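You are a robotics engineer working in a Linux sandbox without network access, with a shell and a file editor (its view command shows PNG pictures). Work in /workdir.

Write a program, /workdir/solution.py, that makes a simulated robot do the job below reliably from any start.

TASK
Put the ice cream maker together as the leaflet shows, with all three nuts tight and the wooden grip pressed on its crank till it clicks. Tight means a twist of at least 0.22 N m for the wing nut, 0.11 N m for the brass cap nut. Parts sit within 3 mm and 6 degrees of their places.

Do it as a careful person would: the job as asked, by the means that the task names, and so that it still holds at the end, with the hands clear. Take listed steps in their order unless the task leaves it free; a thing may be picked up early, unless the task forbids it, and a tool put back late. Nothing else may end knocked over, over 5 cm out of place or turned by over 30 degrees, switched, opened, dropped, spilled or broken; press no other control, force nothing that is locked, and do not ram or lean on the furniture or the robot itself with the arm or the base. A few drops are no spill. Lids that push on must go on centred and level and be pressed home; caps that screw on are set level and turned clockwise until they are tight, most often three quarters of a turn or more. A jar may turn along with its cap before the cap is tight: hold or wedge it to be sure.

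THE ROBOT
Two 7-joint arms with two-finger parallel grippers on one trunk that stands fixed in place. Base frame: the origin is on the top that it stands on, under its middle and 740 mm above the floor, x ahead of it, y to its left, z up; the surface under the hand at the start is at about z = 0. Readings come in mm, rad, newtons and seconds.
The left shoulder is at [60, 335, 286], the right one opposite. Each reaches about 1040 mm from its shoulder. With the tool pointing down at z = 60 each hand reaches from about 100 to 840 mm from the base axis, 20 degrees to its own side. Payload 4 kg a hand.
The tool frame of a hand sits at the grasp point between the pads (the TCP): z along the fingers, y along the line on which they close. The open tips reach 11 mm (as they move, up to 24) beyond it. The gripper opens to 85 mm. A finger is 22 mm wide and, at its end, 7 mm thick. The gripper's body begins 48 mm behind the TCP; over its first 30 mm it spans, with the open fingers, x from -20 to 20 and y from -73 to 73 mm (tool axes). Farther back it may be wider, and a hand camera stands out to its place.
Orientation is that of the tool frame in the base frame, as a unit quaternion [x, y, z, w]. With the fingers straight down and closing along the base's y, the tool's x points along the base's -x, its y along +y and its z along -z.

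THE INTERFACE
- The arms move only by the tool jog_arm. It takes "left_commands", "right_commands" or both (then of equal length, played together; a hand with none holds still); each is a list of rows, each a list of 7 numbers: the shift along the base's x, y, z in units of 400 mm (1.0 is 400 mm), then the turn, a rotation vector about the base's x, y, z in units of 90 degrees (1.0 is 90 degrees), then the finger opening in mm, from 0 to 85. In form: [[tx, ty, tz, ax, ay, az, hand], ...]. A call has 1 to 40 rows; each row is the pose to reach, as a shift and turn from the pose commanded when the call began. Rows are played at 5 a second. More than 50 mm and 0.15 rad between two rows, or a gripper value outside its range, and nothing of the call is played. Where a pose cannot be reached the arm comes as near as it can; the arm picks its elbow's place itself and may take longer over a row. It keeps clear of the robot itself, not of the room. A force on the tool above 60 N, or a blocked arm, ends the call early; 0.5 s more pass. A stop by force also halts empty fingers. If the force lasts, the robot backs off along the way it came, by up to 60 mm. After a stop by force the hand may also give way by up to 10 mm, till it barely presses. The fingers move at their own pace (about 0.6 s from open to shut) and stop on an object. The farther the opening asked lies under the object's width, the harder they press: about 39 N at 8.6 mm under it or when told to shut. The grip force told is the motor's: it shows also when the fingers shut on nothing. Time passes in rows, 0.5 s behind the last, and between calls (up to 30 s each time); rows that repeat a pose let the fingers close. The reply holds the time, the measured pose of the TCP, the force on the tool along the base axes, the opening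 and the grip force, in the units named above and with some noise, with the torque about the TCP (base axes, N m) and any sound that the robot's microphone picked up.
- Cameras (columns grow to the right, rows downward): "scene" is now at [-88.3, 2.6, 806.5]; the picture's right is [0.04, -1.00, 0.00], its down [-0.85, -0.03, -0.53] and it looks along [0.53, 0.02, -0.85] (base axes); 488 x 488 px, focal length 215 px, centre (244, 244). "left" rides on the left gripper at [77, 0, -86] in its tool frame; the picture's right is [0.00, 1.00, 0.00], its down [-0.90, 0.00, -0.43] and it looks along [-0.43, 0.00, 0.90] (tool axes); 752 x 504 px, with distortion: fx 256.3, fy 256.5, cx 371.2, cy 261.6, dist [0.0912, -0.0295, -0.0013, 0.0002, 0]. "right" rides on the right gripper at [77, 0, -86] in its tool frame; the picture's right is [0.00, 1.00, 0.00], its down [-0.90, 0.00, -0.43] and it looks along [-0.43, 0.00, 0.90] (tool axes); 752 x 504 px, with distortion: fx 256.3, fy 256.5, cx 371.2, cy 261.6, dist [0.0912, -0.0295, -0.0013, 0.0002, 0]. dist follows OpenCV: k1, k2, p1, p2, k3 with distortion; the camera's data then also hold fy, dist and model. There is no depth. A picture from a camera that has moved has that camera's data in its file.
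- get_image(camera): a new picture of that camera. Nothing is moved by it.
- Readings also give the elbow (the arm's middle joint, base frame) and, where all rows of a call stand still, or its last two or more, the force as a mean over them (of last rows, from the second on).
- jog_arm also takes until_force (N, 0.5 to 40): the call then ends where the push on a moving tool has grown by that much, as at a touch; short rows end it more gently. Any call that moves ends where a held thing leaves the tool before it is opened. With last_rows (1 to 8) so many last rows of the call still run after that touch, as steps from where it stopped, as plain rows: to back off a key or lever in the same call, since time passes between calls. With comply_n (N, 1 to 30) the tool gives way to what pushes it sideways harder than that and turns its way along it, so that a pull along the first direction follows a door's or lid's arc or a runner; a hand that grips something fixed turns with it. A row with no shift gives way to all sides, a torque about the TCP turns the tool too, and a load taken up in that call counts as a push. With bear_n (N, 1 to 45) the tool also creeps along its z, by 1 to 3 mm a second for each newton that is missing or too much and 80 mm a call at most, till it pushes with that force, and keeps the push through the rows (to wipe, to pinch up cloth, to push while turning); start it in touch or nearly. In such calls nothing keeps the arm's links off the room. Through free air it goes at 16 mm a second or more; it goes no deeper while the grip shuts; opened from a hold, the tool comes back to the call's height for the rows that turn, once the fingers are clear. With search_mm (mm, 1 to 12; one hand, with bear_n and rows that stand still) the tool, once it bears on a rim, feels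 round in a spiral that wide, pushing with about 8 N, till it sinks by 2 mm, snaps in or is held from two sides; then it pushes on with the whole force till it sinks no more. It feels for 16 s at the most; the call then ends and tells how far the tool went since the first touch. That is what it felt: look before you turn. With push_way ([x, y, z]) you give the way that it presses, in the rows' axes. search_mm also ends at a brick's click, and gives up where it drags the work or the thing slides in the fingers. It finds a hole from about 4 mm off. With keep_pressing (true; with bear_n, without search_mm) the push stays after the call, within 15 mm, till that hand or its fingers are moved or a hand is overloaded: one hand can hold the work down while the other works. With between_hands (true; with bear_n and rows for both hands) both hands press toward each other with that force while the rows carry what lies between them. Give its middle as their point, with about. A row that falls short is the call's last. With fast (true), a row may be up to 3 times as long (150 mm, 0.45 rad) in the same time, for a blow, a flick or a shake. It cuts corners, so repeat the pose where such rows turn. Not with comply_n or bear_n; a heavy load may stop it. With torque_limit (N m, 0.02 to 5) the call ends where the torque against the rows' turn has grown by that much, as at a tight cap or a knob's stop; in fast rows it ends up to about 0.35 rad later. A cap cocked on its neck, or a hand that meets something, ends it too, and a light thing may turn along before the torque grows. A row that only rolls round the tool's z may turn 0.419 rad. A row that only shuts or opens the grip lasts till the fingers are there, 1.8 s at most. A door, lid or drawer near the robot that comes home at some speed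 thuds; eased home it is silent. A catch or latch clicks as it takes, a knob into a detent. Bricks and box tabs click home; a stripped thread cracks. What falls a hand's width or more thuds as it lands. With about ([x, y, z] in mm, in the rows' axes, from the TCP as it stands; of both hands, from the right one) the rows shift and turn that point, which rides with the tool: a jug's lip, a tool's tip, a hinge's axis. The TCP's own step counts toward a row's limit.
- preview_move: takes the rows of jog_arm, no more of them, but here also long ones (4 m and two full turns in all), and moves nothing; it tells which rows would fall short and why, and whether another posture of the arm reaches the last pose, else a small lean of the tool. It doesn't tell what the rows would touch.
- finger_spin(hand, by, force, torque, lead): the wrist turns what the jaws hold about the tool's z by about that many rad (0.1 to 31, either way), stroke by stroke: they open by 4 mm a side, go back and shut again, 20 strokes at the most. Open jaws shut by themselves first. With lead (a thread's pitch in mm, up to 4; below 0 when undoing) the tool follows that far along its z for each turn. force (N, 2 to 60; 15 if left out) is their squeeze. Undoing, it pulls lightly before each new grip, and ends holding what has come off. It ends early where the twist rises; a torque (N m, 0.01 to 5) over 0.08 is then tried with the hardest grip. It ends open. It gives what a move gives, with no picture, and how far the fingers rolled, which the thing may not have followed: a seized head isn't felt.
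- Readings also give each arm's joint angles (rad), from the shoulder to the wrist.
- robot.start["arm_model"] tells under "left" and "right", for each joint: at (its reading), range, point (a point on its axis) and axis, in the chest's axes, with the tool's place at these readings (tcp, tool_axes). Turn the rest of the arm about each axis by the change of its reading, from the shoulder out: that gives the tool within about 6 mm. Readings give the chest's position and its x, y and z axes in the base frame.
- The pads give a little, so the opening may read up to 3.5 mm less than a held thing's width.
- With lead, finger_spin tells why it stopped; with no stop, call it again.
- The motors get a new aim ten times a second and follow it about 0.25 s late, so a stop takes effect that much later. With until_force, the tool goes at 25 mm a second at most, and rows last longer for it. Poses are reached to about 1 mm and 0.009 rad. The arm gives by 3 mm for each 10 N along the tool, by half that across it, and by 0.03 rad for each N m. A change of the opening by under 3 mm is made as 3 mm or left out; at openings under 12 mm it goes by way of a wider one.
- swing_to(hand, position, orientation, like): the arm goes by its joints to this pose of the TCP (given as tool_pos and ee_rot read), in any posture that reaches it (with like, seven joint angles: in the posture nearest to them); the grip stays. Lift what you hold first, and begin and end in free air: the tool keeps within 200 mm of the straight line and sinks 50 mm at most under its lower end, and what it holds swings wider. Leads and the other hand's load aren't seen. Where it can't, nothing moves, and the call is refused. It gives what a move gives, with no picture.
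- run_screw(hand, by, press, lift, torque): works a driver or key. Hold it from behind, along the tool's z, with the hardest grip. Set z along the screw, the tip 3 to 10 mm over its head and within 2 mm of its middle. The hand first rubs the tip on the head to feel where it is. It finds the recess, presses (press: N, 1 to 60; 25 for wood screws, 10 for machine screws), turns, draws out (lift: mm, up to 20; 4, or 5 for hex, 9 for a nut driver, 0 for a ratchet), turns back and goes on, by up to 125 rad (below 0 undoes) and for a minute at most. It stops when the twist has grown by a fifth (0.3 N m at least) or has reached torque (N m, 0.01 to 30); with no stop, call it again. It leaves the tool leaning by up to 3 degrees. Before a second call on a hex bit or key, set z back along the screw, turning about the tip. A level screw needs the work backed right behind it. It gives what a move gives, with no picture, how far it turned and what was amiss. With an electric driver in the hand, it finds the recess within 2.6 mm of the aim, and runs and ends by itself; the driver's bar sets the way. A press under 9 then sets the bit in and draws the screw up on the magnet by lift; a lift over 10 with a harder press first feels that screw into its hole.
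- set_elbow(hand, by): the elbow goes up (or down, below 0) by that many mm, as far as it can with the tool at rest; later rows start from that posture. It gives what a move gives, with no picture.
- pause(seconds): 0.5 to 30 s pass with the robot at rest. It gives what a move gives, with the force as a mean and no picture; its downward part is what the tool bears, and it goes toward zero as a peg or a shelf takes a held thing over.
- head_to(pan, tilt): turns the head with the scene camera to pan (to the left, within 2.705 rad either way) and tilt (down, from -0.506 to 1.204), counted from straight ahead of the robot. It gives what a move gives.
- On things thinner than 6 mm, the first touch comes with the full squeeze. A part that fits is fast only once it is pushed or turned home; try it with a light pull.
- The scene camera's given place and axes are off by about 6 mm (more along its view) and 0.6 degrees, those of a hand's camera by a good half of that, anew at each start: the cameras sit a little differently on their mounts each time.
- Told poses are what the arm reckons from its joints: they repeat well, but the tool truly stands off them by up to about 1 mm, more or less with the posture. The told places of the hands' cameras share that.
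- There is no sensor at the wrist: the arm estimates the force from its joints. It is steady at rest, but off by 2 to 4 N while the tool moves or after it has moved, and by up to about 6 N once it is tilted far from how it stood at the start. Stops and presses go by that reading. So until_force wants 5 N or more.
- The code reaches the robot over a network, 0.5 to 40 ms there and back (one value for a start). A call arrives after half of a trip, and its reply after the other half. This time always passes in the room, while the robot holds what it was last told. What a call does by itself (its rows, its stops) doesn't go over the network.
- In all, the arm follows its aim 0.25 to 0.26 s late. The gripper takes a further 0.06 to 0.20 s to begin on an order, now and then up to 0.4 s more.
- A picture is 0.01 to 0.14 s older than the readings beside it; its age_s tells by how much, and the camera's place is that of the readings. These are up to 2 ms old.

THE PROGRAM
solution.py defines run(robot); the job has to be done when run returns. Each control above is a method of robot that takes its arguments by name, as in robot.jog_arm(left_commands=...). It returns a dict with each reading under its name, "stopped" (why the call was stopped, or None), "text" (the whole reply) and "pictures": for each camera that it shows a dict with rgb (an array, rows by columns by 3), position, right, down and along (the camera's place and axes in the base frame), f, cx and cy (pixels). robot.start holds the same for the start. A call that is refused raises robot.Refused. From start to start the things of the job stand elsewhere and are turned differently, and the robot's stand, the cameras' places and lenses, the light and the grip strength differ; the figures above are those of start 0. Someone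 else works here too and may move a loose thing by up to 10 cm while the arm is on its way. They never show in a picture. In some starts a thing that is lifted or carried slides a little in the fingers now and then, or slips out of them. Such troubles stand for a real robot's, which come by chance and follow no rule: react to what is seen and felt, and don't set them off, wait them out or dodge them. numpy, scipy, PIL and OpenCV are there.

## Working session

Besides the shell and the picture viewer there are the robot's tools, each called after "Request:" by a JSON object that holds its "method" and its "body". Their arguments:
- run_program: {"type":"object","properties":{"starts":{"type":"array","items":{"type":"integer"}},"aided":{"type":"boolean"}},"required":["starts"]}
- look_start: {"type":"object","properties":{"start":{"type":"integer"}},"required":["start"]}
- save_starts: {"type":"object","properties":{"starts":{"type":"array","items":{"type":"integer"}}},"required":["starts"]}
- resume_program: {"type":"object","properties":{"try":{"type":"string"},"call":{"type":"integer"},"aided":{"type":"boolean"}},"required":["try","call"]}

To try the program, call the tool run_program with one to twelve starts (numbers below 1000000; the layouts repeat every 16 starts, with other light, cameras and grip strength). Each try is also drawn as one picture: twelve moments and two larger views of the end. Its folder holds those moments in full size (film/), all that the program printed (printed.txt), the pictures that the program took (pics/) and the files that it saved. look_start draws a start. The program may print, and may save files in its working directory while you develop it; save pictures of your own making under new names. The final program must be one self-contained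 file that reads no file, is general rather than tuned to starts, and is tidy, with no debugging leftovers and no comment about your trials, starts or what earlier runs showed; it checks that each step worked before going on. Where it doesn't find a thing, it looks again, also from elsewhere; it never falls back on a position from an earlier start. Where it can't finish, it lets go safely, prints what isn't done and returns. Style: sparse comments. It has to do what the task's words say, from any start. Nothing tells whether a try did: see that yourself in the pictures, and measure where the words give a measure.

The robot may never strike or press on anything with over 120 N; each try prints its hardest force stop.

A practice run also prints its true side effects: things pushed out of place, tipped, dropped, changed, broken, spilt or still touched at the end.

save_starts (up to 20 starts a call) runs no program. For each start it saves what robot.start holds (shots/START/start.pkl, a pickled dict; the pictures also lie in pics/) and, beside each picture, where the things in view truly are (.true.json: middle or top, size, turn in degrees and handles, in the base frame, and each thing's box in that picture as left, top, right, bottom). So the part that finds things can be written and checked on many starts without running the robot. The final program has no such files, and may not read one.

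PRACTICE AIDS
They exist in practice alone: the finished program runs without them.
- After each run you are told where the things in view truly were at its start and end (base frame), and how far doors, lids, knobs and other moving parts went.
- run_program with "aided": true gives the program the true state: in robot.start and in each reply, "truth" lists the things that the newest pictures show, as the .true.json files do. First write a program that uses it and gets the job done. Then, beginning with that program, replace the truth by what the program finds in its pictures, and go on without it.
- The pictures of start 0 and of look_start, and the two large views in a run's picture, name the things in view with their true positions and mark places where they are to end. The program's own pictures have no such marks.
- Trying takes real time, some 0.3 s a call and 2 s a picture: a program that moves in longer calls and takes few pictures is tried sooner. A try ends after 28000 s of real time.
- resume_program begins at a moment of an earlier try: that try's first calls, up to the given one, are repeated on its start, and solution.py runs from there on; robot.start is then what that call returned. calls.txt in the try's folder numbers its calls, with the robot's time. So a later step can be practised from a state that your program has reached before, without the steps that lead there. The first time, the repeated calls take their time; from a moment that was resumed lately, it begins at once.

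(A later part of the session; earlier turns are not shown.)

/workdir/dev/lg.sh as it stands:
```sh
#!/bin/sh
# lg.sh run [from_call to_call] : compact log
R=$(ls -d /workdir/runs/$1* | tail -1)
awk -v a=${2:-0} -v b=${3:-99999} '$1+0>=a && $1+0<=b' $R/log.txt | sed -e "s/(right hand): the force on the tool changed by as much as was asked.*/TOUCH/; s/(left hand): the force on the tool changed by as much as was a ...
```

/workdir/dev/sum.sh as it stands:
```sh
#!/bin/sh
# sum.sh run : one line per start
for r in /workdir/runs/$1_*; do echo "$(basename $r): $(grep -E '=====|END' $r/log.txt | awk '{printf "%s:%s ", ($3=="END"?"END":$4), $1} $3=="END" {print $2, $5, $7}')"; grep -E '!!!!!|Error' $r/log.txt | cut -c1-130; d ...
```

```bash
cd /workdir; sh dev/sum.sh 063 | cut -c1-150; X='finger_spin' W=200 sh dev/lg.sh 063_start226 70 300
```

```text
063_start226: 0:0 1:38 2:74 3:163 END:752 2040s 200 565
100  269s !!!!! TROUBLE the pail is not where it was
195  489s !!!!! TROUBLE the right arm did not get there (stopped (right hand): the held thing left the tool; the commanded pose is
417 1084s !!!!! TROUBLE the lid is not to be made out
620 1656s !!!!! TROUBLE the lid is not to be made out
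752 2040s !!!!! TROUBLE the lid is not to be found
063_start228: 0:0 1:35 2:70 3:115 4:170 5:208 6:351 7:508 8:556 9:633 10:719 END:759 1906s 111 566
063_start230: 0:0 1:35 2:71 3:180 4:350 5:390 6:561 7:704 8:748 9:817 10:901 END:919 2203s 134 566
251  554s !!!!! TROUBLE the lid does not go in
063_start234: 0:0 1:34 2:71 3:123 4:285 5:345 6:489 7:700 8:769 9:847 10:962 END:969 2539s 150 565
149  416s !!!!! TROUBLE the right arm did not get there (stopped (right hand): the held thing left the tool; the commanded pose is
206  545s !!!!! TROUBLE the right hand did not get there (stopped in row 4 (right hand): the held thing left the tool; the command
509 1334s !!!!! TROUBLE the wing nut slipped out of the fingers
063_start235: 0:0 1:34 2:88 3:132 4:176 5:217 6:356 7:540 8:582 9:710 10:827 END:845 1983s 135 566
606 1312s !!!!! TROUBLE the right hand did not get there (stopped in row 3 (right hand): the held thing left the tool; the command
063_start237: 0:0 1:34 2:69 3:114 4:160 5:198 6:413 7:722 8:764 9:837 10:922 END:940 2254s 150 565
225  483s !!!!! TROUBLE the wing nut slipped out of the fingers
533 1211s !!!!! TROUBLE the right arm did not get there (stopped (right hand): the held thing left the tool; the commanded pose is
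 70 198s jog_arm r uf7 [429.7, -31.3, 164.1] F [0.4, -2.0, 3.4] Mz 0.0 w 3.2 
 70 198s feed -> [380.5 -28.9 16.1] yaw -179.7 held at [381.2 -28.8 16. ] z[-0.002 0. 1. ] yaw -179.4 
 74 202s locate can -> True [379.7 -28.7 16. ] z[ 0. -0.001 1. ] yaw -179.4 sup 0.93 like 0.91 
 74 202s STATE s1 call 74
 74 202s ===== 2 putting the dasher in
 79 228s study dasher -> [1] [223.3 348. 40.3] z[-0.913 0.402 -0.066] yaw -117.7 like 0.77 
 82 231s study dasher -> [2] [223.4 348.4 40.9] z[-0.915 0.397 -0.071] yaw -117.7 like 0.77 0.67 
 82 231s plan dasher -> [5] left cost 7.9 lean 45/31 pinch [ 0. 0. 167.] w10 at [ 0. -0. 11.9] final 
 88 245s close_in dasher -> True low 0.3 
 89 248s jog_arm l uf8 [64.5, 422.8, 37.8] F [1.3, -0.1, -2.6] Mz 0.14 w 29.6 
 93 251s check_hold -> . dasher pinch at [ 0.4 -0.1 15.3] axis [-0.848 0.004 -0.53 ] w 9.6 sup 0.92 
 93 251s pick dasher -> True 
100 269s check_hold -> . dasher pinch at [ 0.9 -0.2 15.3] axis [-0.847 0.001 -0.532] w 9.6 sup 0.87 
100 269s find_pail TROUBLE the pail is not where it was
100 269s !!!!! TROUBLE the pail is not where it was
103 272s check_hold -> . dasher pinch at [ 1. -0.2 15.3] axis [-0.847 0.001 -0.532] w 9.6 sup 0.85 
107 281s check_hold -> . dasher pinch at [-0.1 -0.3 15.8] axis [-0.848 0.001 -0.529] w 9.6 sup 0.93 
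109 286s jog_arm l uf8 [266.8, 255.3, 58.1] F [0.2, 0.6, -3.3] Mz 0.08 w 9.6 
110 288s jog_arm l uf6 [266.2, 254.3, 48.0] F [0.5, 0.3, -3.7] Mz 0.17 w 9.6 
112 292s free -> None (2.5s)
112 292s free -> None 
118 313s study pail -> [1] [381.4 -28.3 0.1] z[-0. 0.001 1. ] yaw -45.0 like 0.89 
121 324s study pail -> [2] [381.4 -28.8 0.1] z[-0.001 -0. 1. ] yaw -45.2 like 0.88 0.82 
121 324s locate pail -> True [381.1 -29.8 0.1] z[0. 0.002 1. ] yaw -45.1 sup 0.95 like 0.84 
121 324s find_pail -> None [381.1 -29.8 0.1] z[0. 0.002 1. ] yaw -45.1 
126 347s study dasher -> [1] [ 99.9 199.5 41. ] z[ 0.967 0.254 -0. ] yaw 104.7 like 0.71 
129 351s study dasher -> [2] [ 99.8 199.5 41.1] z[ 0.967 0.255 -0. ] yaw 104.8 like 0.70 0.84 
129 351s plan dasher -> [5] left cost 3.7 lean 30/-0 pinch [ 0. 0. 167.] w10 at [ 0. 0. 11.9] final 
136 366s close_in dasher -> True low -0.3 
137 369s jog_arm l uf8 [268.1, 243.4, 51.1] F [0.4, -0.7, -0.4] Mz 0.21 w 30.4 
141 373s check_hold -> . dasher pinch at [ 1. -0.2 12.2] axis [-0.861 -0.001 -0.509] w 10.0 sup 0.91 
141 373s pick dasher -> True 
147 385s check_hold -> . dasher pinch at [ 1.6 -0.2 12.3] axis [-0.86 0. -0.51] w 10.0 sup 0.87 
147 385s locate pail -> True [385.1 -30. 0. ] z[ 0.001 -0. 1. ] yaw -45.1 sup 0.91 like 0.83 
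147 385s find_pail -> None [385.1 -30. 0. ] z[ 0.001 -0. 1. ] yaw -45.1 
147 385s locate can -> True [383.1 -29.9 16. ] z[ 0. -0.001 1. ] yaw -179.8 sup 0.89 like 0.71 
149 391s jog_arm l {'until_force': 10} [373.6, -29.7, 339.2] F [1.0, 0.6, -2.1] Mz 0.06 w 10.0 
151 395s jog_arm l uf7 [373.1, -29.9, 306.1] F [0.5, 1.1, -1.9] Mz -0.17 w 10.0 
151 395s feed -> [383.1 -30. 19.5] z[ 0.001 -0. 1. ] yaw 44.9 held at [382.9 -29.4 131.5] z[-0. -0.004 1. ] yaw 45.1 
152 396s jog_arm l {'until_force': 10} [373.2, -29.8, 309.4] F [1.0, 1.3, -2.8] Mz -0.15 w 10.0 
154 402s jog_arm l uf7 [374.2, -29.2, 211.7] F [0.9, 1.9, -2.9] Mz 0.0 w 10.0 
154 402s feed -> [383.1 -30. 19.5] z[ 0.001 -0. 1. ] yaw 44.9 held at [384.3 -28.9 37.1] z[-0.002 -0.004 1. ] yaw 44.7 
155 403s jog_arm l {'until_force': 10} [373.3, -30.7, 212.2] F [0.7, 1.7, -3.2] Mz -0.14 w 10.0 
159 409s jog_arm l uf7 [373.7, -30.0, 194.8] F [0.4, 1.0, -1.5] Mz 0.05 w 10.0 row 15 TOUCH
159 409s feed -> [383.1 -30. 19.5] z[ 0.001 -0. 1. ] yaw 44.9 held at [382.7 -30. 20.1] z[ 0.004 -0.002 1. ] yaw 45.2 
163 413s locate dasher -> True [379. -29.8 19.5] z[ 0.068 -0.013 0.998] yaw 44.9 sup 0.76 like 0.61 
163 413s STATE s2 call 163
163 413s ===== 3 pressing the lid on
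169 424s study lid -> [1] [ 564.6 -183. 8. ] yaw -7.5 like 0.89 
174 434s study lid -> [2] [ 564.5 -183.1 8. ] yaw -7.5 like 0.90 0.87 
174 434s plan lid -> [5] right cost 0.6 lean 0/0 pinch [ 0. 0. 19.] w29 at [ 0. 0. 17.6] final (2.2s)
186 465s close_in lid -> True low 0.4 
187 468s jog_arm r uf8 [563.0, -184.1, 44.7] F [-0.1, 0.1, -0.2] Mz 0.1 w 48.8 
191 472s check_hold -> . lid pinch at [ 0.2 -0.2 17.2] axis [ 0.018 0.002 -1. ] w 27.6 sup 0.90 
191 472s pick lid -> True 
192 474s REFUSED swing_to it found no way there; nothing moved
193 482s REFUSED swing_to it found no way there; nothing moved
194 486s SWING [0.672, 0.506, 0.0, 0.454, 0.0, 1.991, 1.646] [0.73, 0.43, 0.0, 0.44, -0.02, 1.99, 2.4] [430. 10. 570.]
195 489s swing_to r {} [466.7, -5.3, 530.0] F [0.7, -1.9, 0.2] Mz 0.17 w 0.0 stopped (right hand): the held thing left the tool; the commanded pose is now the measured one {'heard': 'thud'}
195 489s !!!!! TROUBLE the right arm did not get there (stopped (right hand): the held thing left the tool; the commanded pose is now the measured one)
195 489s free -> None 
196 490s jog_arm r {} [466.5, -5.6, 540.9] F [-0.3, -1.4, -0.2] Mz 0.05 w 0.0 {'right hand out of reach, approached as far as the arm can': 'row 4 (row 4: joint 6 at its end (1 is at the shoulder); sh
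198 491s check_hold TROUBLE the lid slipped out of the fingers
198 491s free TROUBLE the lid slipped out of the fingers
198 491s free -> None 
202 497s study pail -> [1] [381.2 -28.3 0.1] z[-0.001 0.001 1. ] yaw -45.0 like 0.88 
205 508s study pail -> [2] [381.1 -28.9 0. ] yaw -45.1 like 0.88 0.82 
205 508s locate pail -> True [380.8 -30. 0.2] z[0.002 0.003 1. ] yaw -45.1 sup 0.96 like 0.84 
205 508s find_pail -> None [380.8 -30. 0.2] z[0.002 0.003 1. ] yaw -45.1 
220 542s SWING [0.744, -0.026, -0.318, 1.806, 0.127, 1.464, -2.239] [1.08, -0.03, 0.0, 1.82, 0.14, 1.47, -2.26] [220. 120. 335.]
228 569s survey -> [7] (5.2s)
232 579s study lid -> () [ 824.5 -486.1 33.4] z[ 0.013 0.298 -0.954] yaw 170.0 like 0.28 
255 622s survey -> [7] (5.2s)
259 633s study lid -> () [ 929. -370.9 33.7] z[-0.15 0.281 -0.948] yaw -140.8 like 0.34 
```

```bash
cd /workdir && X='finger_spin' W=190 sh dev/lg.sh 063_start234 140 330 | grep -v 'pail\|free ->' | head -70
```

```text
142 406s close_in lid -> True low 0.2 
143 408s jog_arm r uf8 [498.4, -289.1, 44.3] F [0.3, -0.4, 1.2] Mz 0.16 w 49.2 
147 412s check_hold -> . lid pinch at [-0.7 0.1 17.1] axis [-0.134 0.004 -0.991] w 28.0 sup 0.86 
147 412s pick lid -> True 
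148 415s SWING [0.206, 0.318, -0.066, 1.491, 0.154, 1.377, 1.133] [0.61, 0.08, 0.01, 1.28, 0.03, 1.91, 0.19] [ 312. -167. 464.]
149 416s swing_to r {} [480.0, -261.2, 304.9] F [-0.7, -0.3, -0.6] Mz -0.01 w 0.0 stopped (right hand): the held thing left the tool; the commanded pose is now the measured one {'heard': 'th
149 416s !!!!! TROUBLE the right arm did not get there (stopped (right hand): the held thing left the tool; the commanded pose is now the measured one)
152 419s check_hold TROUBLE the lid slipped out of the fingers
152 419s free TROUBLE the lid slipped out of the fingers
174 472s SWING [0.759, -0.028, -0.304, 1.81, 0.131, 1.461, -2.238] [1.08, -0.03, 0.0, 1.82, 0.14, 1.47, -2.26] [220. 120. 335.]
182 498s survey -> [7] (3.5s)
186 507s study lid -> [1] [ 480.3 -264.9 8. ] z[0. 0.001 1. ] yaw -174.2 like 0.94 
191 520s study lid -> [2] [ 480.9 -264.4 8.1] z[ 0.001 -0.002 1. ] yaw -174.2 like 0.94 0.85 
191 520s plan lid -> [5] right cost 0.8 lean 8/-0 pinch [ 0. 0. 19.] w29 at [ 0. 0. 17.6] final 
200 536s close_in lid -> True low 0.5 
201 539s jog_arm r uf8 [481.5, -266.9, 44.6] F [-0.1, -1.0, 1.7] Mz 0.05 w 49.2 
205 543s check_hold -> . lid pinch at [-0.2 0.3 17.4] axis [ 0.154 -0.005 -0.988] w 29.6 sup 0.90 
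205 543s pick lid -> True 
206 545s jog_arm r {} [538.0, -267.0, 229.7] F [-0.3, -0.4, -1.3] Mz 0.01 w 0.0 row 4 (right hand): the held thing left the tool; the commanded pose is now the measured one 
206 545s !!!!! TROUBLE the right hand did not get there (stopped in row 4 (right hand): the held thing left the tool; the commanded pose is now the measured one)
209 547s check_hold TROUBLE the lid slipped out of the fingers
209 547s free TROUBLE the lid slipped out of the fingers
239 622s survey -> [7] (3.6s)
243 633s study lid -> [1] [ 513. -265.7 8. ] z[0. 0.001 1. ] yaw -5.4 like 0.94 
248 644s study lid -> [2] [ 514.1 -265.7 8.1] z[-0. -0.001 1. ] yaw -5.4 like 0.93 0.87 
248 644s plan lid -> [5] right cost 0.9 lean 0/0 pinch [ 0. 0. 19.] w29 at [ 0. 0. 17.6] final (2.4s)
257 658s close_in lid -> True low 0.4 
258 661s jog_arm r uf8 [513.5, -267.5, 45.1] F [0.3, -0.5, 0.1] Mz 0.01 w 49.2 
262 665s check_hold -> . lid pinch at [ 0.6 -0.2 17.4] axis [ 0.006 -0.001 -1. ] w 27.6 sup 0.90 
262 665s pick lid -> True 
268 683s check_hold -> . lid pinch at [ 0.6 -0. 17.3] axis [-0. 0.002 -1. ] w 27.6 sup 0.92 
268 683s locate can -> True [ 310.5 -169.5 15.9] z[ 0.003 -0. 1. ] yaw 135.2 sup 0.94 like 0.79 
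268 683s locate dasher -> True [ 310. -168.5 19.5] z[0.052 0.029 0.998] yaw 45.2 sup 0.84 like 0.67 
270 687s jog_arm r {'until_force': 10} [320.9, -162.9, 268.5] F [-0.4, 0.5, -0.2] Mz 0.08 w 27.6 
274 694s jog_arm r uf7 [320.9, -163.0, 234.8] F [-1.0, -0.1, -1.0] Mz 0.0 w 27.6 
274 694s feed -> [ 320.8 -162.5 153. ] z[0.003 0.001 1. ] yaw -89.9 held at [ 320.5 -162.8 198.5] z[-0.003 0.002 1. ] yaw -89.5 
276 697s jog_arm r {'until_force': 10} [311.1, -170.2, 203.0] F [0.3, 0.0, -0.5] Mz 0.03 w 27.6 
280 703s jog_arm r uf7 [311.9, -169.7, 190.3] F [-0.8, -0.9, 0.9] Mz 0.12 w 27.6 row 12 TOUCH
280 703s feed -> [ 310.8 -169.5 153. ] z[0.003 0.001 1. ] yaw -89.9 held at [ 311.5 -169.5 154. ] z[-0.003 0.002 1. ] yaw -89.5 
281 705s jog_arm r {'bear_n': 18} [312.3, -169.5, 190.2] F [-4.5, -3.2, 17.7] Mz 0.09 w 27.6 
285 710s locate lid -> True [ 312. -168.3 153. ] z[0.003 0.001 1. ] yaw -89.5 sup 0.92 like 0.90 
285 710s STATE s3 call 285
285 710s ===== 4 putting the frame on
291 718s study frame -> [1] [ 673.9 -339. 18. ] z[ 0.001 -0. 1. ] yaw -135.9 like 0.91 
294 727s study frame -> [2] [ 674.2 -338.2 18.1] z[ 0.001 -0. 1. ] yaw -135.9 like 0.91 0.92 
294 727s plan frame -> [5] right cost 0.2 lean 6/0 pinch [ 0. 0. 13.] w35 at [ 0. 0. 14.5] final 
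299 736s close_in frame -> True low 10.2 
300 739s jog_arm r uf8 [673.1, -341.1, 45.3] F [-0.5, -0.5, 0.4] Mz 0.09 w 55.2 
304 743s check_hold -> . frame pinch at [-0. -0. 14.4] axis [-0.097 -0.004 -0.995] w 33.2 sup 0.84 
304 743s pick frame -> True 
309 751s check_hold -> . frame pinch at [ 0.1 -0.1 14.5] axis [-0.096 -0.005 -0.995] w 33.2 sup 0.87 
309 751s locate lid -> True [ 314.5 -168.3 153.2] z[-0.002 0.002 1. ] yaw -89.7 sup 0.84 like 0.81 
311 757s jog_arm r {'until_force': 10} [315.9, -169.1, 261.0] F [-0.1, 0.6, -1.5] Mz -0.01 w 33.2 
314 762s jog_arm r uf7 [315.3, -169.1, 246.8] F [0.1, -0.2, -2.3] Mz 0.01 w 33.2 
314 762s feed -> [ 314.5 -168.3 181.1] z[-0.002 0.002 1. ] yaw -45.0 held at [ 314.7 -167.9 219.4] z[-0.007 -0.006 1. ] yaw -45.0 
315 763s jog_arm r {'until_force': 10} [312.2, -170.1, 247.1] F [0.4, 0.3, -2.6] Mz 0.04 w 33.2 
317 766s jog_arm r uf7 [312.4, -169.0, 236.3] F [0.1, -0.2, -1.4] Mz -0.14 w 33.2 row 11 TOUCH
320 768s check_hold -> . frame pinch at [ 0.5 -0. 17.4] axis [-0.081 -0.011 -0.997] w 33.2 sup 0.88 
321 770s jog_arm r {'until_force': 10} [312.7, -169.1, 250.2] F [0.4, -0.2, -4.1] Mz -0.2 w 33.2 
323 775s jog_arm r uf7 [311.8, -169.7, 224.7] F [-0.1, 0.0, -2.2] Mz 0.07 w 33.2 row 20 TOUCH
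325 777s jog_arm r {'until_force': 10} [310.5, -169.1, 250.6] F [0.0, 0.6, -3.3] Mz -0.09 w 33.2 
327 784s jog_arm r uf7 [311.4, -169.4, 214.7] F [-1.0, -2.8, -3.5] Mz -0.04 w 33.2 row 27 TOUCH
329 787s jog_arm r {'until_force': 10} [312.6, -168.3, 250.8] F [-0.1, -0.6, -3.7] Mz -0.05 w 33.2 
```

```bash
cd /workdir && wc -l src/*.py && cat src/g_hand.py
```

```text
   112 src/a_math.py
   138 src/b_shape.py
   324 src/c_view.py
   116 src/d_arm.py
   258 src/e_parts.py
   170 src/f_find.py
   314 src/g_hand.py
   246 src/h_cell.py
   243 src/i_plan.py
   204 src/j_carry.py
   221 src/k_fit.py
   227 src/l_job.py
  2573 total


# ---------------------------------------------------------------- moving a hand

STAND_OFF = 65.0


def back(T, distance):
    return shifted(T, -distance * T[:3, 2])


def up(T, height):
    return shifted(T, height * EZ)


def along_line(A, B, step, turn_step=0.14):
    """Poses from just after A up to B."""
    shift, rotvec = B[:3, 3] - A[:3, 3], rotvec_of(B @ inverse(A))
    n = int(max(norm(shift) / step, norm(rotvec) / turn_step)) + 1
    return [moved_by(A, np.r_[shift, rotvec] * k / n) for k in range(1, n + 1)]


def carried(balls, tools):
    """The balls at each of these poses, as places and radii."""
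    tools = np.reshape(tools, (-1, 4, 4))
    X = balls[:, :3] @ tools[:, :3, :3].transpose(0, 2, 1) + tools[:, None, :3, 3]
    return X, np.tile(balls[:, 3], (len(tools), 1))


class Hand:
    """One arm with its gripper and camera."""

    def __init__(self, cell, side):
        self.cell, self.side = cell, side
        start = cell.reply
        self.arm = Arm(start["arm_model"][side], start["chest position"])
        self.told_mount = inverse(self.tool) @ told_camera(start["pictures"][side])
        self.mount, self.tint = self.told_mount, USUAL_TINT
        self.opening = self.release_opening = 85.0
        self.held, self.hold, self.pinch, self.sure = None, None, None, True
        self.outward = 1 if side == "left" else -1
        self.home = self.arm.postures(tool_down([300, 470 * self.outward, 420], 0.5 * self.outward))[0][0]

    def reading(self, name):
        return np.array(self.cell.reply[f"{self.side}_{name}"], float)

    @property
    def tool(self):
        return pose(self.reading("tool_pos"), Rotation.from_quat(self.reading("ee_rot")).as_matrix())

    @property
    def q(self):
        return self.reading("joint angles")

    @property
    def roll_room(self):
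        """How far the wrist can still turn clockwise."""
        return self.arm.high[6] - self.q[6] * self.arm.sign[6]

    @property
    def width(self):
        return float(self.reading("width"))

    @property
    def part(self):
        return self.tool @ self.hold

    @property
    def other(self):
        return self.cell.hands[self.side == "left"]

    def view_of(self, picture):
        tool = told_camera(picture) @ inverse(self.told_mount)
        robot = [(STAND, np.eye(4)), self.other.as_obstacle(), (Shape(self.as_obstacle()[0].solids[:2]), np.eye(4))]
        return View(picture, tool @ self.mount, tool, self.width, robot, self.tint)

    def calibrate(self, views):
        """Finds the camera's true place and hue from views with open fingers, and corrects these."""
        self.mount = finger_mount(views)
        self.tint = table_tint(views)
        return [View(v.picture, v.tool @ self.mount, v.tool, 85, v.robot, self.tint) for v in views]

    def view_from(self, T):
        """What the camera would cover with the tool at this pose."""
        return View(self.cell.robot.start["pictures"][self.side], T @ self.mount, T, self.width)

    def look(self):
        self.rows([(0 * EZ, 0 * EZ, self.opening)])
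        return self.view_of(self.cell.robot.get_image(camera=self.side)["pictures"][self.side])

    # what is in the way

    def as_obstacle(self):
        tool, points = self.tool, self.arm.links(self.q[None])[0]
        rods = [rod(a, b, 47) for a, b in zip(np.r_[[self.arm.shoulder], points[1:3]], points[1:])]
        hand = [apply(tool, s) for s in gripper_shape(round(self.width)).solids + WRIST]
        return Shape(rods + hand), np.eye(4)

    def links_clear(self, q, obstacles, margin=40):
        points = self.arm.links(np.reshape(q, (-1, 7)))
        X = points[:, :-1] + np.linspace(0, 1, 7)[:, None, None, None] * np.diff(points, axis=1)
        return is_clear(X, np.full(X.shape[:-1], 48 + margin / 2), obstacles)

    def own_balls(self):
        balls = hand_balls(2 * round(min(self.width, 84) / 2))
        return balls if self.held is None else np.r_[balls, self.held.kind.balls_at(self.hold)]

    def swing_clear(self, start, goal, obstacles, margin):
        levers = np.array([700, 700, 500, 500, 300, 300, 150])
        q = np.linspace(start, goal, int(norm((goal - start) * levers) / 30) + 2)
        X, radius = carried(self.own_balls(), self.arm.forward(q)[0])
        return self.links_clear(q, obstacles, margin) and is_clear(X, radius + margin, obstacles)

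    def line_clear(self, A, B, obstacles, margin=0.0):
        """The margin is taken up over the first stretch of the way."""
        way = along_line(A, B, 10)
        X, radius = carried(self.own_balls(), way)
        return is_clear(X, radius + np.minimum(np.arange(len(way)) * 2.5, margin)[:, None], obstacles)

    def exits(self, q, obstacles, margin, line_margin):
        """Postures in free air to which a straight move leads from q, the nearest first."""
        tool = self.arm.tool_at(q)
        for height in (0, 50, 110, 180, 270):
            for aside in (0 * EZ, *ring(0.4 * height, 0, 8), *ring(height, 0, 8)) if height else (0 * EZ,):
                end = self.arm.towards(q, shifted(tool, height * EZ + aside), 60.0) if height else q
                if self.swing_clear(end, end, obstacles, margin):
                    if self.line_clear(tool, self.arm.tool_at(end), obstacles, line_margin):
                        yield end
                        break

    def route(self, start, goal):
        """Postures to swing through, from one straight out of the start to one straight before the goal."""
        obstacles = [*self.cell.obstacles(), self.other.as_obstacle()]
        for margin, line_margin in ((40, 10), (20, 0), (20, -5), (10, -5)):
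            ends = [self.exits(q, obstacles, margin, line_margin) for q in (start, goal)]
            first, last = [], []
            for _ in range(5):
                for found, more in zip((first, last), ends):
                    found.extend(itertools.islice(more, 1))
                if first and last and self.swing_clear(first[-1], last[-1], obstacles, margin):
                    return first[-1], last[-1]
            for via in self.detours(first[-1], last[-1]) if first and last else ():
                if self.swing_clear(via, via, obstacles, margin):
                    halves = [next((q for q in found if self.swing_clear(q, via, obstacles, margin)), None)
                              for found in (first, last)]
                    if all(q is not None for q in halves):
                        return halves[0], via, halves[1]
        raise Trouble(f"no free way for the {self.side} arm")

    def detours(self, start, goal):
        """Postures to pass through: the parked one, then ones ever farther from the direct way."""
        chance = np.random.default_rng(0)
        q = start + (goal - start) * chance.random((400, 7)) + chance.normal(0, 0.4, (400, 7))
        q = q[(self.arm.room(q).min(1) > 0.1) & (q[:, 3] > 0.3) & (self.arm.links(q)[:, 1:, 2].min(1) > 300)]
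        return [self.home, *q[np.argsort(norm(q - start) + norm(q - goal))[:80]]]

    def posture_for(self, T, obstacles, onward=(), margin=40):
        """A posture at the pose from which each run of poses in onward can be followed.

        Gives the postures at the pose and at the ends of the runs, or None.
        """
        options, cost = self.arm.postures(T)
        cost = cost + 0.1 * norm((options - self.q)[:, :6])
        for q in options[np.argsort(cost)[:5]]:
            found = [q]
            for run in onward:
                found.append(q)
                for U in run:
                    found[-1] = None if found[-1] is None else self.arm.follow(found[-1], U)
                if found[-1] is None:
                    break
            else:
                if self.links_clear(found, obstacles, margin):
                    return found
        return None

    def glides(self, q, obstacles):
        """Whether a long straight move ends in about that posture."""
        passed = [self.q]
        for T in along_line(self.tool, self.arm.tool_at(q), 40, 0.2):
            passed.append(self.arm.follow(passed[-1], T))
            if passed[-1] is None or abs(passed[-1][5]) < 0.3 or self.arm.room(passed[-1]).min() < 0.15:
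                return False
        return norm(passed[-1] - q) < 0.8 and self.links_clear(passed, obstacles)

    # calls to the robot

    def note(self, reply):
        self.cell.reply = reply
        self.cell.sounds += str(reply.get("heard", ""))
        return reply["stopped"]

    def rows(self, steps, **options):
        """Plays steps of (shift, rotation vector, opening), counted from where the tool is."""
        rows = [[*map(float, np.r_[shift / 400, rotvec / (np.pi / 2), opening])] for shift, rotvec, opening in steps]
        self.opening = rows[-1][6]
        return self.note(self.cell.robot.jog_arm(**{f"{self.side}_commands": rows}, **options))

    def line(self, T, step=40.0, rest=1, **options):
        """Goes straight to the pose; gives the reason if the robot stopped early."""
        return self.trace(along_line(self.tool, T, max(step, gap(self.tool, T)[0] / 36)), rest, **options)

    def trace(self, poses, rest=1, **options):
        A = self.tool
        steps = [(U[:3, 3] - A[:3, 3], rotvec_of(U @ inverse(A)), self.opening) for U in poses]
        return self.rows(steps + steps[-1:] * rest, **options)

    def move(self, T, step=40.0, within=3.0):
        """Goes straight to the pose and makes sure that it got there."""
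        for _ in range(3):
            stopped = self.line(T, step)
            far, angle = gap(self.tool, T)
            if stopped or far + 100 * angle < within:
                break
        if stopped or far + 100 * angle > 5 + 2 * within:
            raise Trouble(f"the {self.side} hand did not get there ({stopped or 'out of reach'})")

    def ease(self, T, step=5.0):
        """Goes straight to a pose close to other things, and stops at a touch."""
        if self.line(T, step, until_force=10):
            raise Trouble(f"the {self.side} hand met something")

    def jaws(self, opening):
        if self.held is not None and opening > 0:
            raise Trouble(f"the {self.side} hand still holds the {self.held.kind.name}")
        if opening != self.opening:
            self.rows([(0 * EZ, 0 * EZ, np.clip(opening, 0, 85))] * 3)

    def withdraw(self, opening):
        self.jaws(opening)
        self.line(back(self.tool, STAND_OFF), step=15)

    def roll(self, angle):
        """Turns clockwise about the tool's own axis."""
        count = int(abs(angle) / 0.35) + 1
        shares = np.r_[1:count + 1, count] / count
        self.rows([(0 * EZ, share * angle * self.tool[:3, 2], self.opening) for share in shares])

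    def press(self, force):
        return self.rows([(0 * EZ, 0 * EZ, self.opening)] * 8, bear_n=force, push_way=[0, 0, -1])

    def spin(self, **options):
        """Screws clockwise; gives how far the fingers rolled and whether the twist stopped them."""
        stopped = self.note(self.cell.robot.finger_spin(hand=self.side, **options))
        self.opening = self.width
        if stopped and "twist" not in stopped and "too hard" not in stopped:
            raise Trouble(f"the {self.side} hand could not turn on ({stopped})")
        return abs(self.cell.reply["fingers rolled"]), bool(stopped)

    def swing(self, q, splits=4):
        """Goes by the joints, in legs short enough to keep close to a straight line."""
        tools = self.arm.forward(np.linspace(self.q, q, 9))[0]
        places = tools[:, :3, 3]
        straight = (norm(places - np.linspace(places[0], places[-1], 9)).max() < 130
                    and places[:, 2].min() > places[[0, -1], 2].min() - 25)
        if straight:
            try:
                stopped = self.note(self.cell.robot.swing_to(
                    hand=self.side, position=places[-1].tolist(), like=q.tolist(),
                    orientation=Rotation.from_matrix(tools[-1, :3, :3]).as_quat().tolist()))
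            except self.cell.robot.Refused:
                stopped = "nothing moved"
            if not stopped:
                return
            if "nothing moved" not in stopped:
                raise Trouble(f"the {self.side} arm did not get there ({stopped})")
        if splits == 0:
            return self.move(tools[-1], within=12)
        self.swing((self.q + q) / 2, splits - 1)
        self.swing(q, splits - 1)

    def travel(self, q, low=False):
        """Goes to the posture: straight out into free air, by the joints, and straight in.

        A short way, or one that is to stay low, is taken in a straight line if that is free.
        """
        obstacles, goal = [*self.cell.obstacles(), self.other.as_obstacle()], self.arm.tool_at(q)
        direct = norm(q - self.q) < 0.6 or low and self.glides(q, obstacles)
        if direct and self.line_clear(self.tool, goal, obstacles, 10):
            return self.move(goal, step=20 if low else 40, within=6)
        path = self.route(self.q, q)
        if norm(path[0] - self.q) > 0.01:
            self.move(self.arm.tool_at(path[0]), within=12)
        for posture in path[1:]:
            self.swing(posture)
        if norm(path[-1] - q) > 0.01:
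            self.move(goal, within=6)

    def reach(self, T):
        """Travels to the pose if a posture reaches it."""
        obstacles = [*self.cell.obstacles(), self.other.as_obstacle()]
        found = self.posture_for(T, obstacles)
        if found is None or not is_clear(*carried(self.own_balls(), T), obstacles):
            return False
        self.travel(found[0])
        return True

    def park(self):
        if np.abs(self.q - self.home).max() > 0.2:
            self.travel(self.home)


def is_clear(X, radius, obstacles, margin=0.0):
    """Whether the balls keep off the table and off the obstacles, each a shape with its pose."""
    X, radius = X.reshape(-1, 3), radius.ravel()
    if len(X) == 0 or np.any(X[:, 2] < radius):
        return len(X) == 0
    low, high = X.min(0) - radius.max() - margin, X.max(0) + radius.max() + margin
    for shape, T in obstacles:
        corners = apply(T, shape.points)
        if np.all((corners.min(0) < high) & (corners.max(0) > low)):
            if shape.meets(apply(inverse(T), X), radius + margin):
                return False
    return True
```

```bash
cd /workdir && cat src/j_carry.py
```

```text
# ---------------------------------------------------------------- taking and carrying parts

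def fit_in_fingers(shape, T, view, pinch, place, variance, swing):
    """Fits a held thing, which can slide, swing and roll between the pads; gives support and pose.

    The pinch is expected at place in the tool frame, with that variance.
    """
    hold = inverse(view.tool) @ T
    ways, scale = axes(EY, hold[:3, 2] + 1e-3 * EZ), np.linalg.inv(np.linalg.cholesky(variance))

    def prior(U):
        H = inverse(view.tool) @ U
        return np.r_[scale @ (apply(H, pinch.point) - place),
                     rotvec_of(H @ inverse(hold)) @ ways / [swing / 2, 0.02, swing]]

    T = refine(shape, T, [view], prior)
    return support(shape, T, [view]), T


class Carrier(Planner):
    """Takes parts, checks how they sit in the fingers, and puts them down."""

    def pick(self, thing, plan, views):
        """Takes the thing and lifts it; tells whether it is in the fingers."""
        kind, hand, grasp, pinch = thing.kind, plan.hand, plan.grasp, plan.pinch
        way = self.access(hand, thing, thing.T, grasp, pinch.width)
        hand.other.park()
        hand.jaws(way.opening)
        hand.travel(way.behind)
        for _ in range(3):
            hand.jaws(way.opening)
            view, others = hand.look(), self.occluders(thing)
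            self.notice(view, thing)
            if support(kind.shape, pinpoint(kind, thing.T, [view], others), [view], others) < PLAIN:
                views = self.study(thing, [*views, view])
            if not views:
                return False
            thing.T = pinpoint(kind, thing.T, [view], others)
            way = self.access(hand, thing, thing.T, grasp, pinch.width)
            far, angle = gap(back(way.tool, STAND_OFF), hand.tool) if way else (np.inf, 0)
            if far > 30 or angle > 0.3:
                return False
            if far < 7 and way.opening == hand.opening:
                break
            hand.move(back(way.tool, STAND_OFF))
        hand.move(back(way.tool, 25), within=1.5)
        hand.release_opening = way.opening
        touched = not self.close_in(hand, thing, view) or hand.line(thing.T @ grasp, step=3, rest=2, until_force=8)
        if not touched:
            hand.jaws(0)
        if touched or not pinch.width - 4.5 < max(hand.width, 0.1) < pinch.width + 3 or hand.width < 1:
            self.let_go(hand)
            return False
        hold = inverse(hand.tool) @ thing.T
        across = hold[:3, :3] @ pinch.way
        hold = turned(hold, np.cross(across, EY * np.sign(across[1])), apply(hold, pinch.point))
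        hand.held, hand.hold, hand.pinch = thing, shifted(hold, -apply(hold, pinch.point) * EY), pinch
        thing.T = None
        self.lift(hand, way.lift)
        self.check_hold(hand)
        return True

    def lift(self, hand, way):
        """Raises the held part; near the table's edge it is first carried inwards, low down."""
        depths = -(self.table[:, :2] @ hand.part[:2, 3] + self.table[:, 2])
        inward = np.r_[np.minimum(depths - 130, 0) @ self.table[:, :2], 0]
        low, obstacles = shifted(hand.tool, 0.45 * way), [*self.obstacles(), hand.other.as_obstacle()]
        for share in (1, 0.7, 0.4) if norm(inward) > 20 else ():
            T = shifted(hand.tool, way + share * inward)
            q = hand.arm.follow(hand.q, T)
            if q is not None and hand.line_clear(low, T, obstacles, 10) and hand.links_clear(q, obstacles):
                hand.line(low, step=12)
                return hand.line(T, step=15)
        return hand.line(shifted(hand.tool, way), step=12)

    def close_in(self, hand, thing, before):
        """A last look at a small thing, for far out the arm's own reckoning of height is a little off."""
        kind, T, others = thing.kind, thing.T, self.occluders(thing)
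        if kind.radius > 60:
            return True
        view = hand.look()
        free = refine(kind.shape, T, [before, view], near(T, np.array([5, 5, 2]), np.array([0.004, 0.004, 0.1])), others)
        thing.T = pinpoint(kind, free if free[2, 3] < T[2, 3] else T, [view], others)
        return support(kind.shape, thing.T, [view], others) > 0.7 * support(kind.shape, T, [before], others)

    def let_go(self, hand):
        if hand.held is not None:
            hand.held.T, hand.held = hand.part, None
        hand.withdraw(hand.release_opening)

    def feel_hold(self, hand):
        if hand.width < max(1, hand.pinch.width - 8):
            name, hand.held = hand.held.kind.name, None
            raise Trouble(f"the {name} slipped out of the fingers")

    def check_hold(self, hand):
        """Measures how the part sits in the fingers; gives the picture."""
        view = hand.look()
        kind, pinch = hand.held.kind, hand.pinch
        self.feel_hold(hand)
        T, place = view.tool @ hand.hold, apply(hand.hold, pinch.point)
        firm, steady = np.diag([1.0, 0.25, 0.02]), min(kind.radius / 1000, 0.05)
        shifts = grid(np.arange(-10, 10.1), [0], np.arange(-8, 14.1)) @ view.tool[:3, :3].T
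        angles = np.arange(-0.7, 0.7, np.clip(3 / kind.radius, 2 * DEG, 4 * DEG))
        fits = []
        for roll in (0, 0.15, -0.15, 0.3, -0.3) if kind.folds else (0,):
            starts = [turned(T @ upright(0, roll), angle * view.tool[:3, 1], apply(T, pinch.point)) for angle in angles]
            slid = sorted((slide(kind.shape, start, [view], shifts) for start in starts), key=lambda item: -item[0])
            for _, start in slid[:4]:
                there = apply(inverse(view.tool) @ start, pinch.point)
                fits.append(fit_in_fingers(kind.shape, start, view, pinch, there, np.diag([16, 0.25, 16]), 0.4))
            score, free = max(fits, key=lambda item: item[0])
            if score > 0.82:
                break
        # A shift along the line of sight hardly shows: likeliest is none, then a slide down or out of the fingers.
        downward = view.tool[2, :3] * [1, 0, 1]
        sliding = firm / 3 + 16 * (np.outer(downward, downward) + np.outer(EZ, EZ))
        unturned = shifted(T, apply(free, pinch.point) - apply(T, pinch.point))
        for start, variance, bonus in ((T, firm, 0.09), (unturned, sliding, 0.05), (free, sliding, 0.02)):
            score, fit = fit_in_fingers(kind.shape, start, view, pinch, place, variance, steady)
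            if start is not T or norm(apply(fit, pinch.point) - apply(T, pinch.point)) < 1.4:
                fits.append((score + bonus, fit))
        slides = np.array([apply(inverse(view.tool) @ fit, pinch.point) for _, fit in fits]) - place
        doubts = 0.003 * norm(slides) + 0.012 * np.maximum(-slides[:, 2] - 2, 0)
        score, fit = fits[np.argmax([score for score, _ in fits] - doubts)]
        hand.hold, hand.sure = inverse(view.tool) @ kind.twin(fit, T), score > 0.67
        return view

    def bring(self, hand, goals, rise=None):
        """Carries the held thing to above the handiest of the goals; gives that goal."""
        grasp = inverse(hand.hold)
        costs = awkwardness(hand, hand.held.kind, goals, grasp[None], np.array([hand.pinch.width]))[:, 0]
        costs = np.minimum(costs, 30) + (rise is None) * np.arange(len(goals)) ** 0.2
        best = (np.inf, None, None)
        for j in np.argsort(costs):
            if costs[j] >= best[0]:
                break
            way = self.access(hand, hand.held, goals[j], grasp, hand.pinch.width, rise)
            if way and costs[j] + way.cost < best[0]:
                best = (costs[j] + way.cost, goals[j], way)
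        if best[1] is None:
            raise Trouble(f"no way to bring the {hand.held.kind.name} there")
        hand.release_opening = best[2].opening
        hand.travel(best[2].above, low=rise is None)
        return best[1]

    def set_down(self, hand, goals):
        def clearing(goal):
            """The goal, raised where the finger tips would stand out below the part."""
            X, radius = carried(hand_balls(round(hand.pinch.width)), goal @ inverse(hand.hold))
            return up(goal, np.clip(hand.held.kind.lowest(goal) + 0.05 - np.min(X[..., 2] - radius), 0, 15))

        goal = self.bring(hand, np.array([clearing(goal) for goal in goals]))
        self.check_hold(hand)
        tool = goal @ inverse(hand.hold)
        hand.move(up(tool, 45))
        if not hand.line(up(tool, 10), step=5, until_force=8):
            hand.line(up(tool, -0.8), step=1.5, rest=2, until_force=6)
        self.let_go(hand)

    def make_room(self, thing, moved):
        """Pushes the thing into the open, or else carries off a neighbour that has not been moved yet."""
        push = self.push_plan(thing)
        if push:
            hand, posture, start, end = push
            hand.other.park()
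            hand.jaws(0)
            hand.travel(posture)
            hand.move(back(start, 25), within=1.5)
            if not hand.line(start, step=3, until_force=8):
                hand.line(end, step=4, until_force=10)
                thing.T = shifted(thing.T, (hand.tool - start)[:3, 3] * [0.85, 0.85, 0])
            hand.line(shifted(hand.tool, 5 * unit((start - end)[:3, 3])), step=5)
            hand.withdraw(0)
            return
        beside = [t for t in self.about(thing, *moved) if t.kind in SEATS and not t.built_in
                  and norm(t.middle - thing.middle) < t.kind.radius + thing.kind.radius + 70]
        if not beside:
            raise Trouble(f"no way to take hold of the {thing.kind.name}")
        moved.append(min(beside, key=lambda t: norm(t.middle - thing.middle)))
        self.fetch(moved[-1], [thing, *moved])

    def fetch(self, thing, moved=None):
        """Gets the part into a hand, held so that it can go to its seat.

        When room is being made, moved lists the parts concerned, and this one only goes to a free spot.
        """
        aside, moved = moved is not None, moved or []
        for attempt in range(8):
            views = self.examine(thing)
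            plan = self.plan(thing, 3 + 0.5 * attempt, aside)
            if plan is None:
                self.make_room(thing, moved)
                continue
            thing.failed_grasps.append((plan.hand, plan.grasp))
            if self.pick(thing, plan, views):
                if plan.goals is not None:
                    self.set_down(plan.hand, plan.goals)
                    thing.failed_grasps.pop()
                if plan.goals is None or aside:
                    return plan.hand
        raise Trouble(f"the {thing.kind.name} is not to be had")
```

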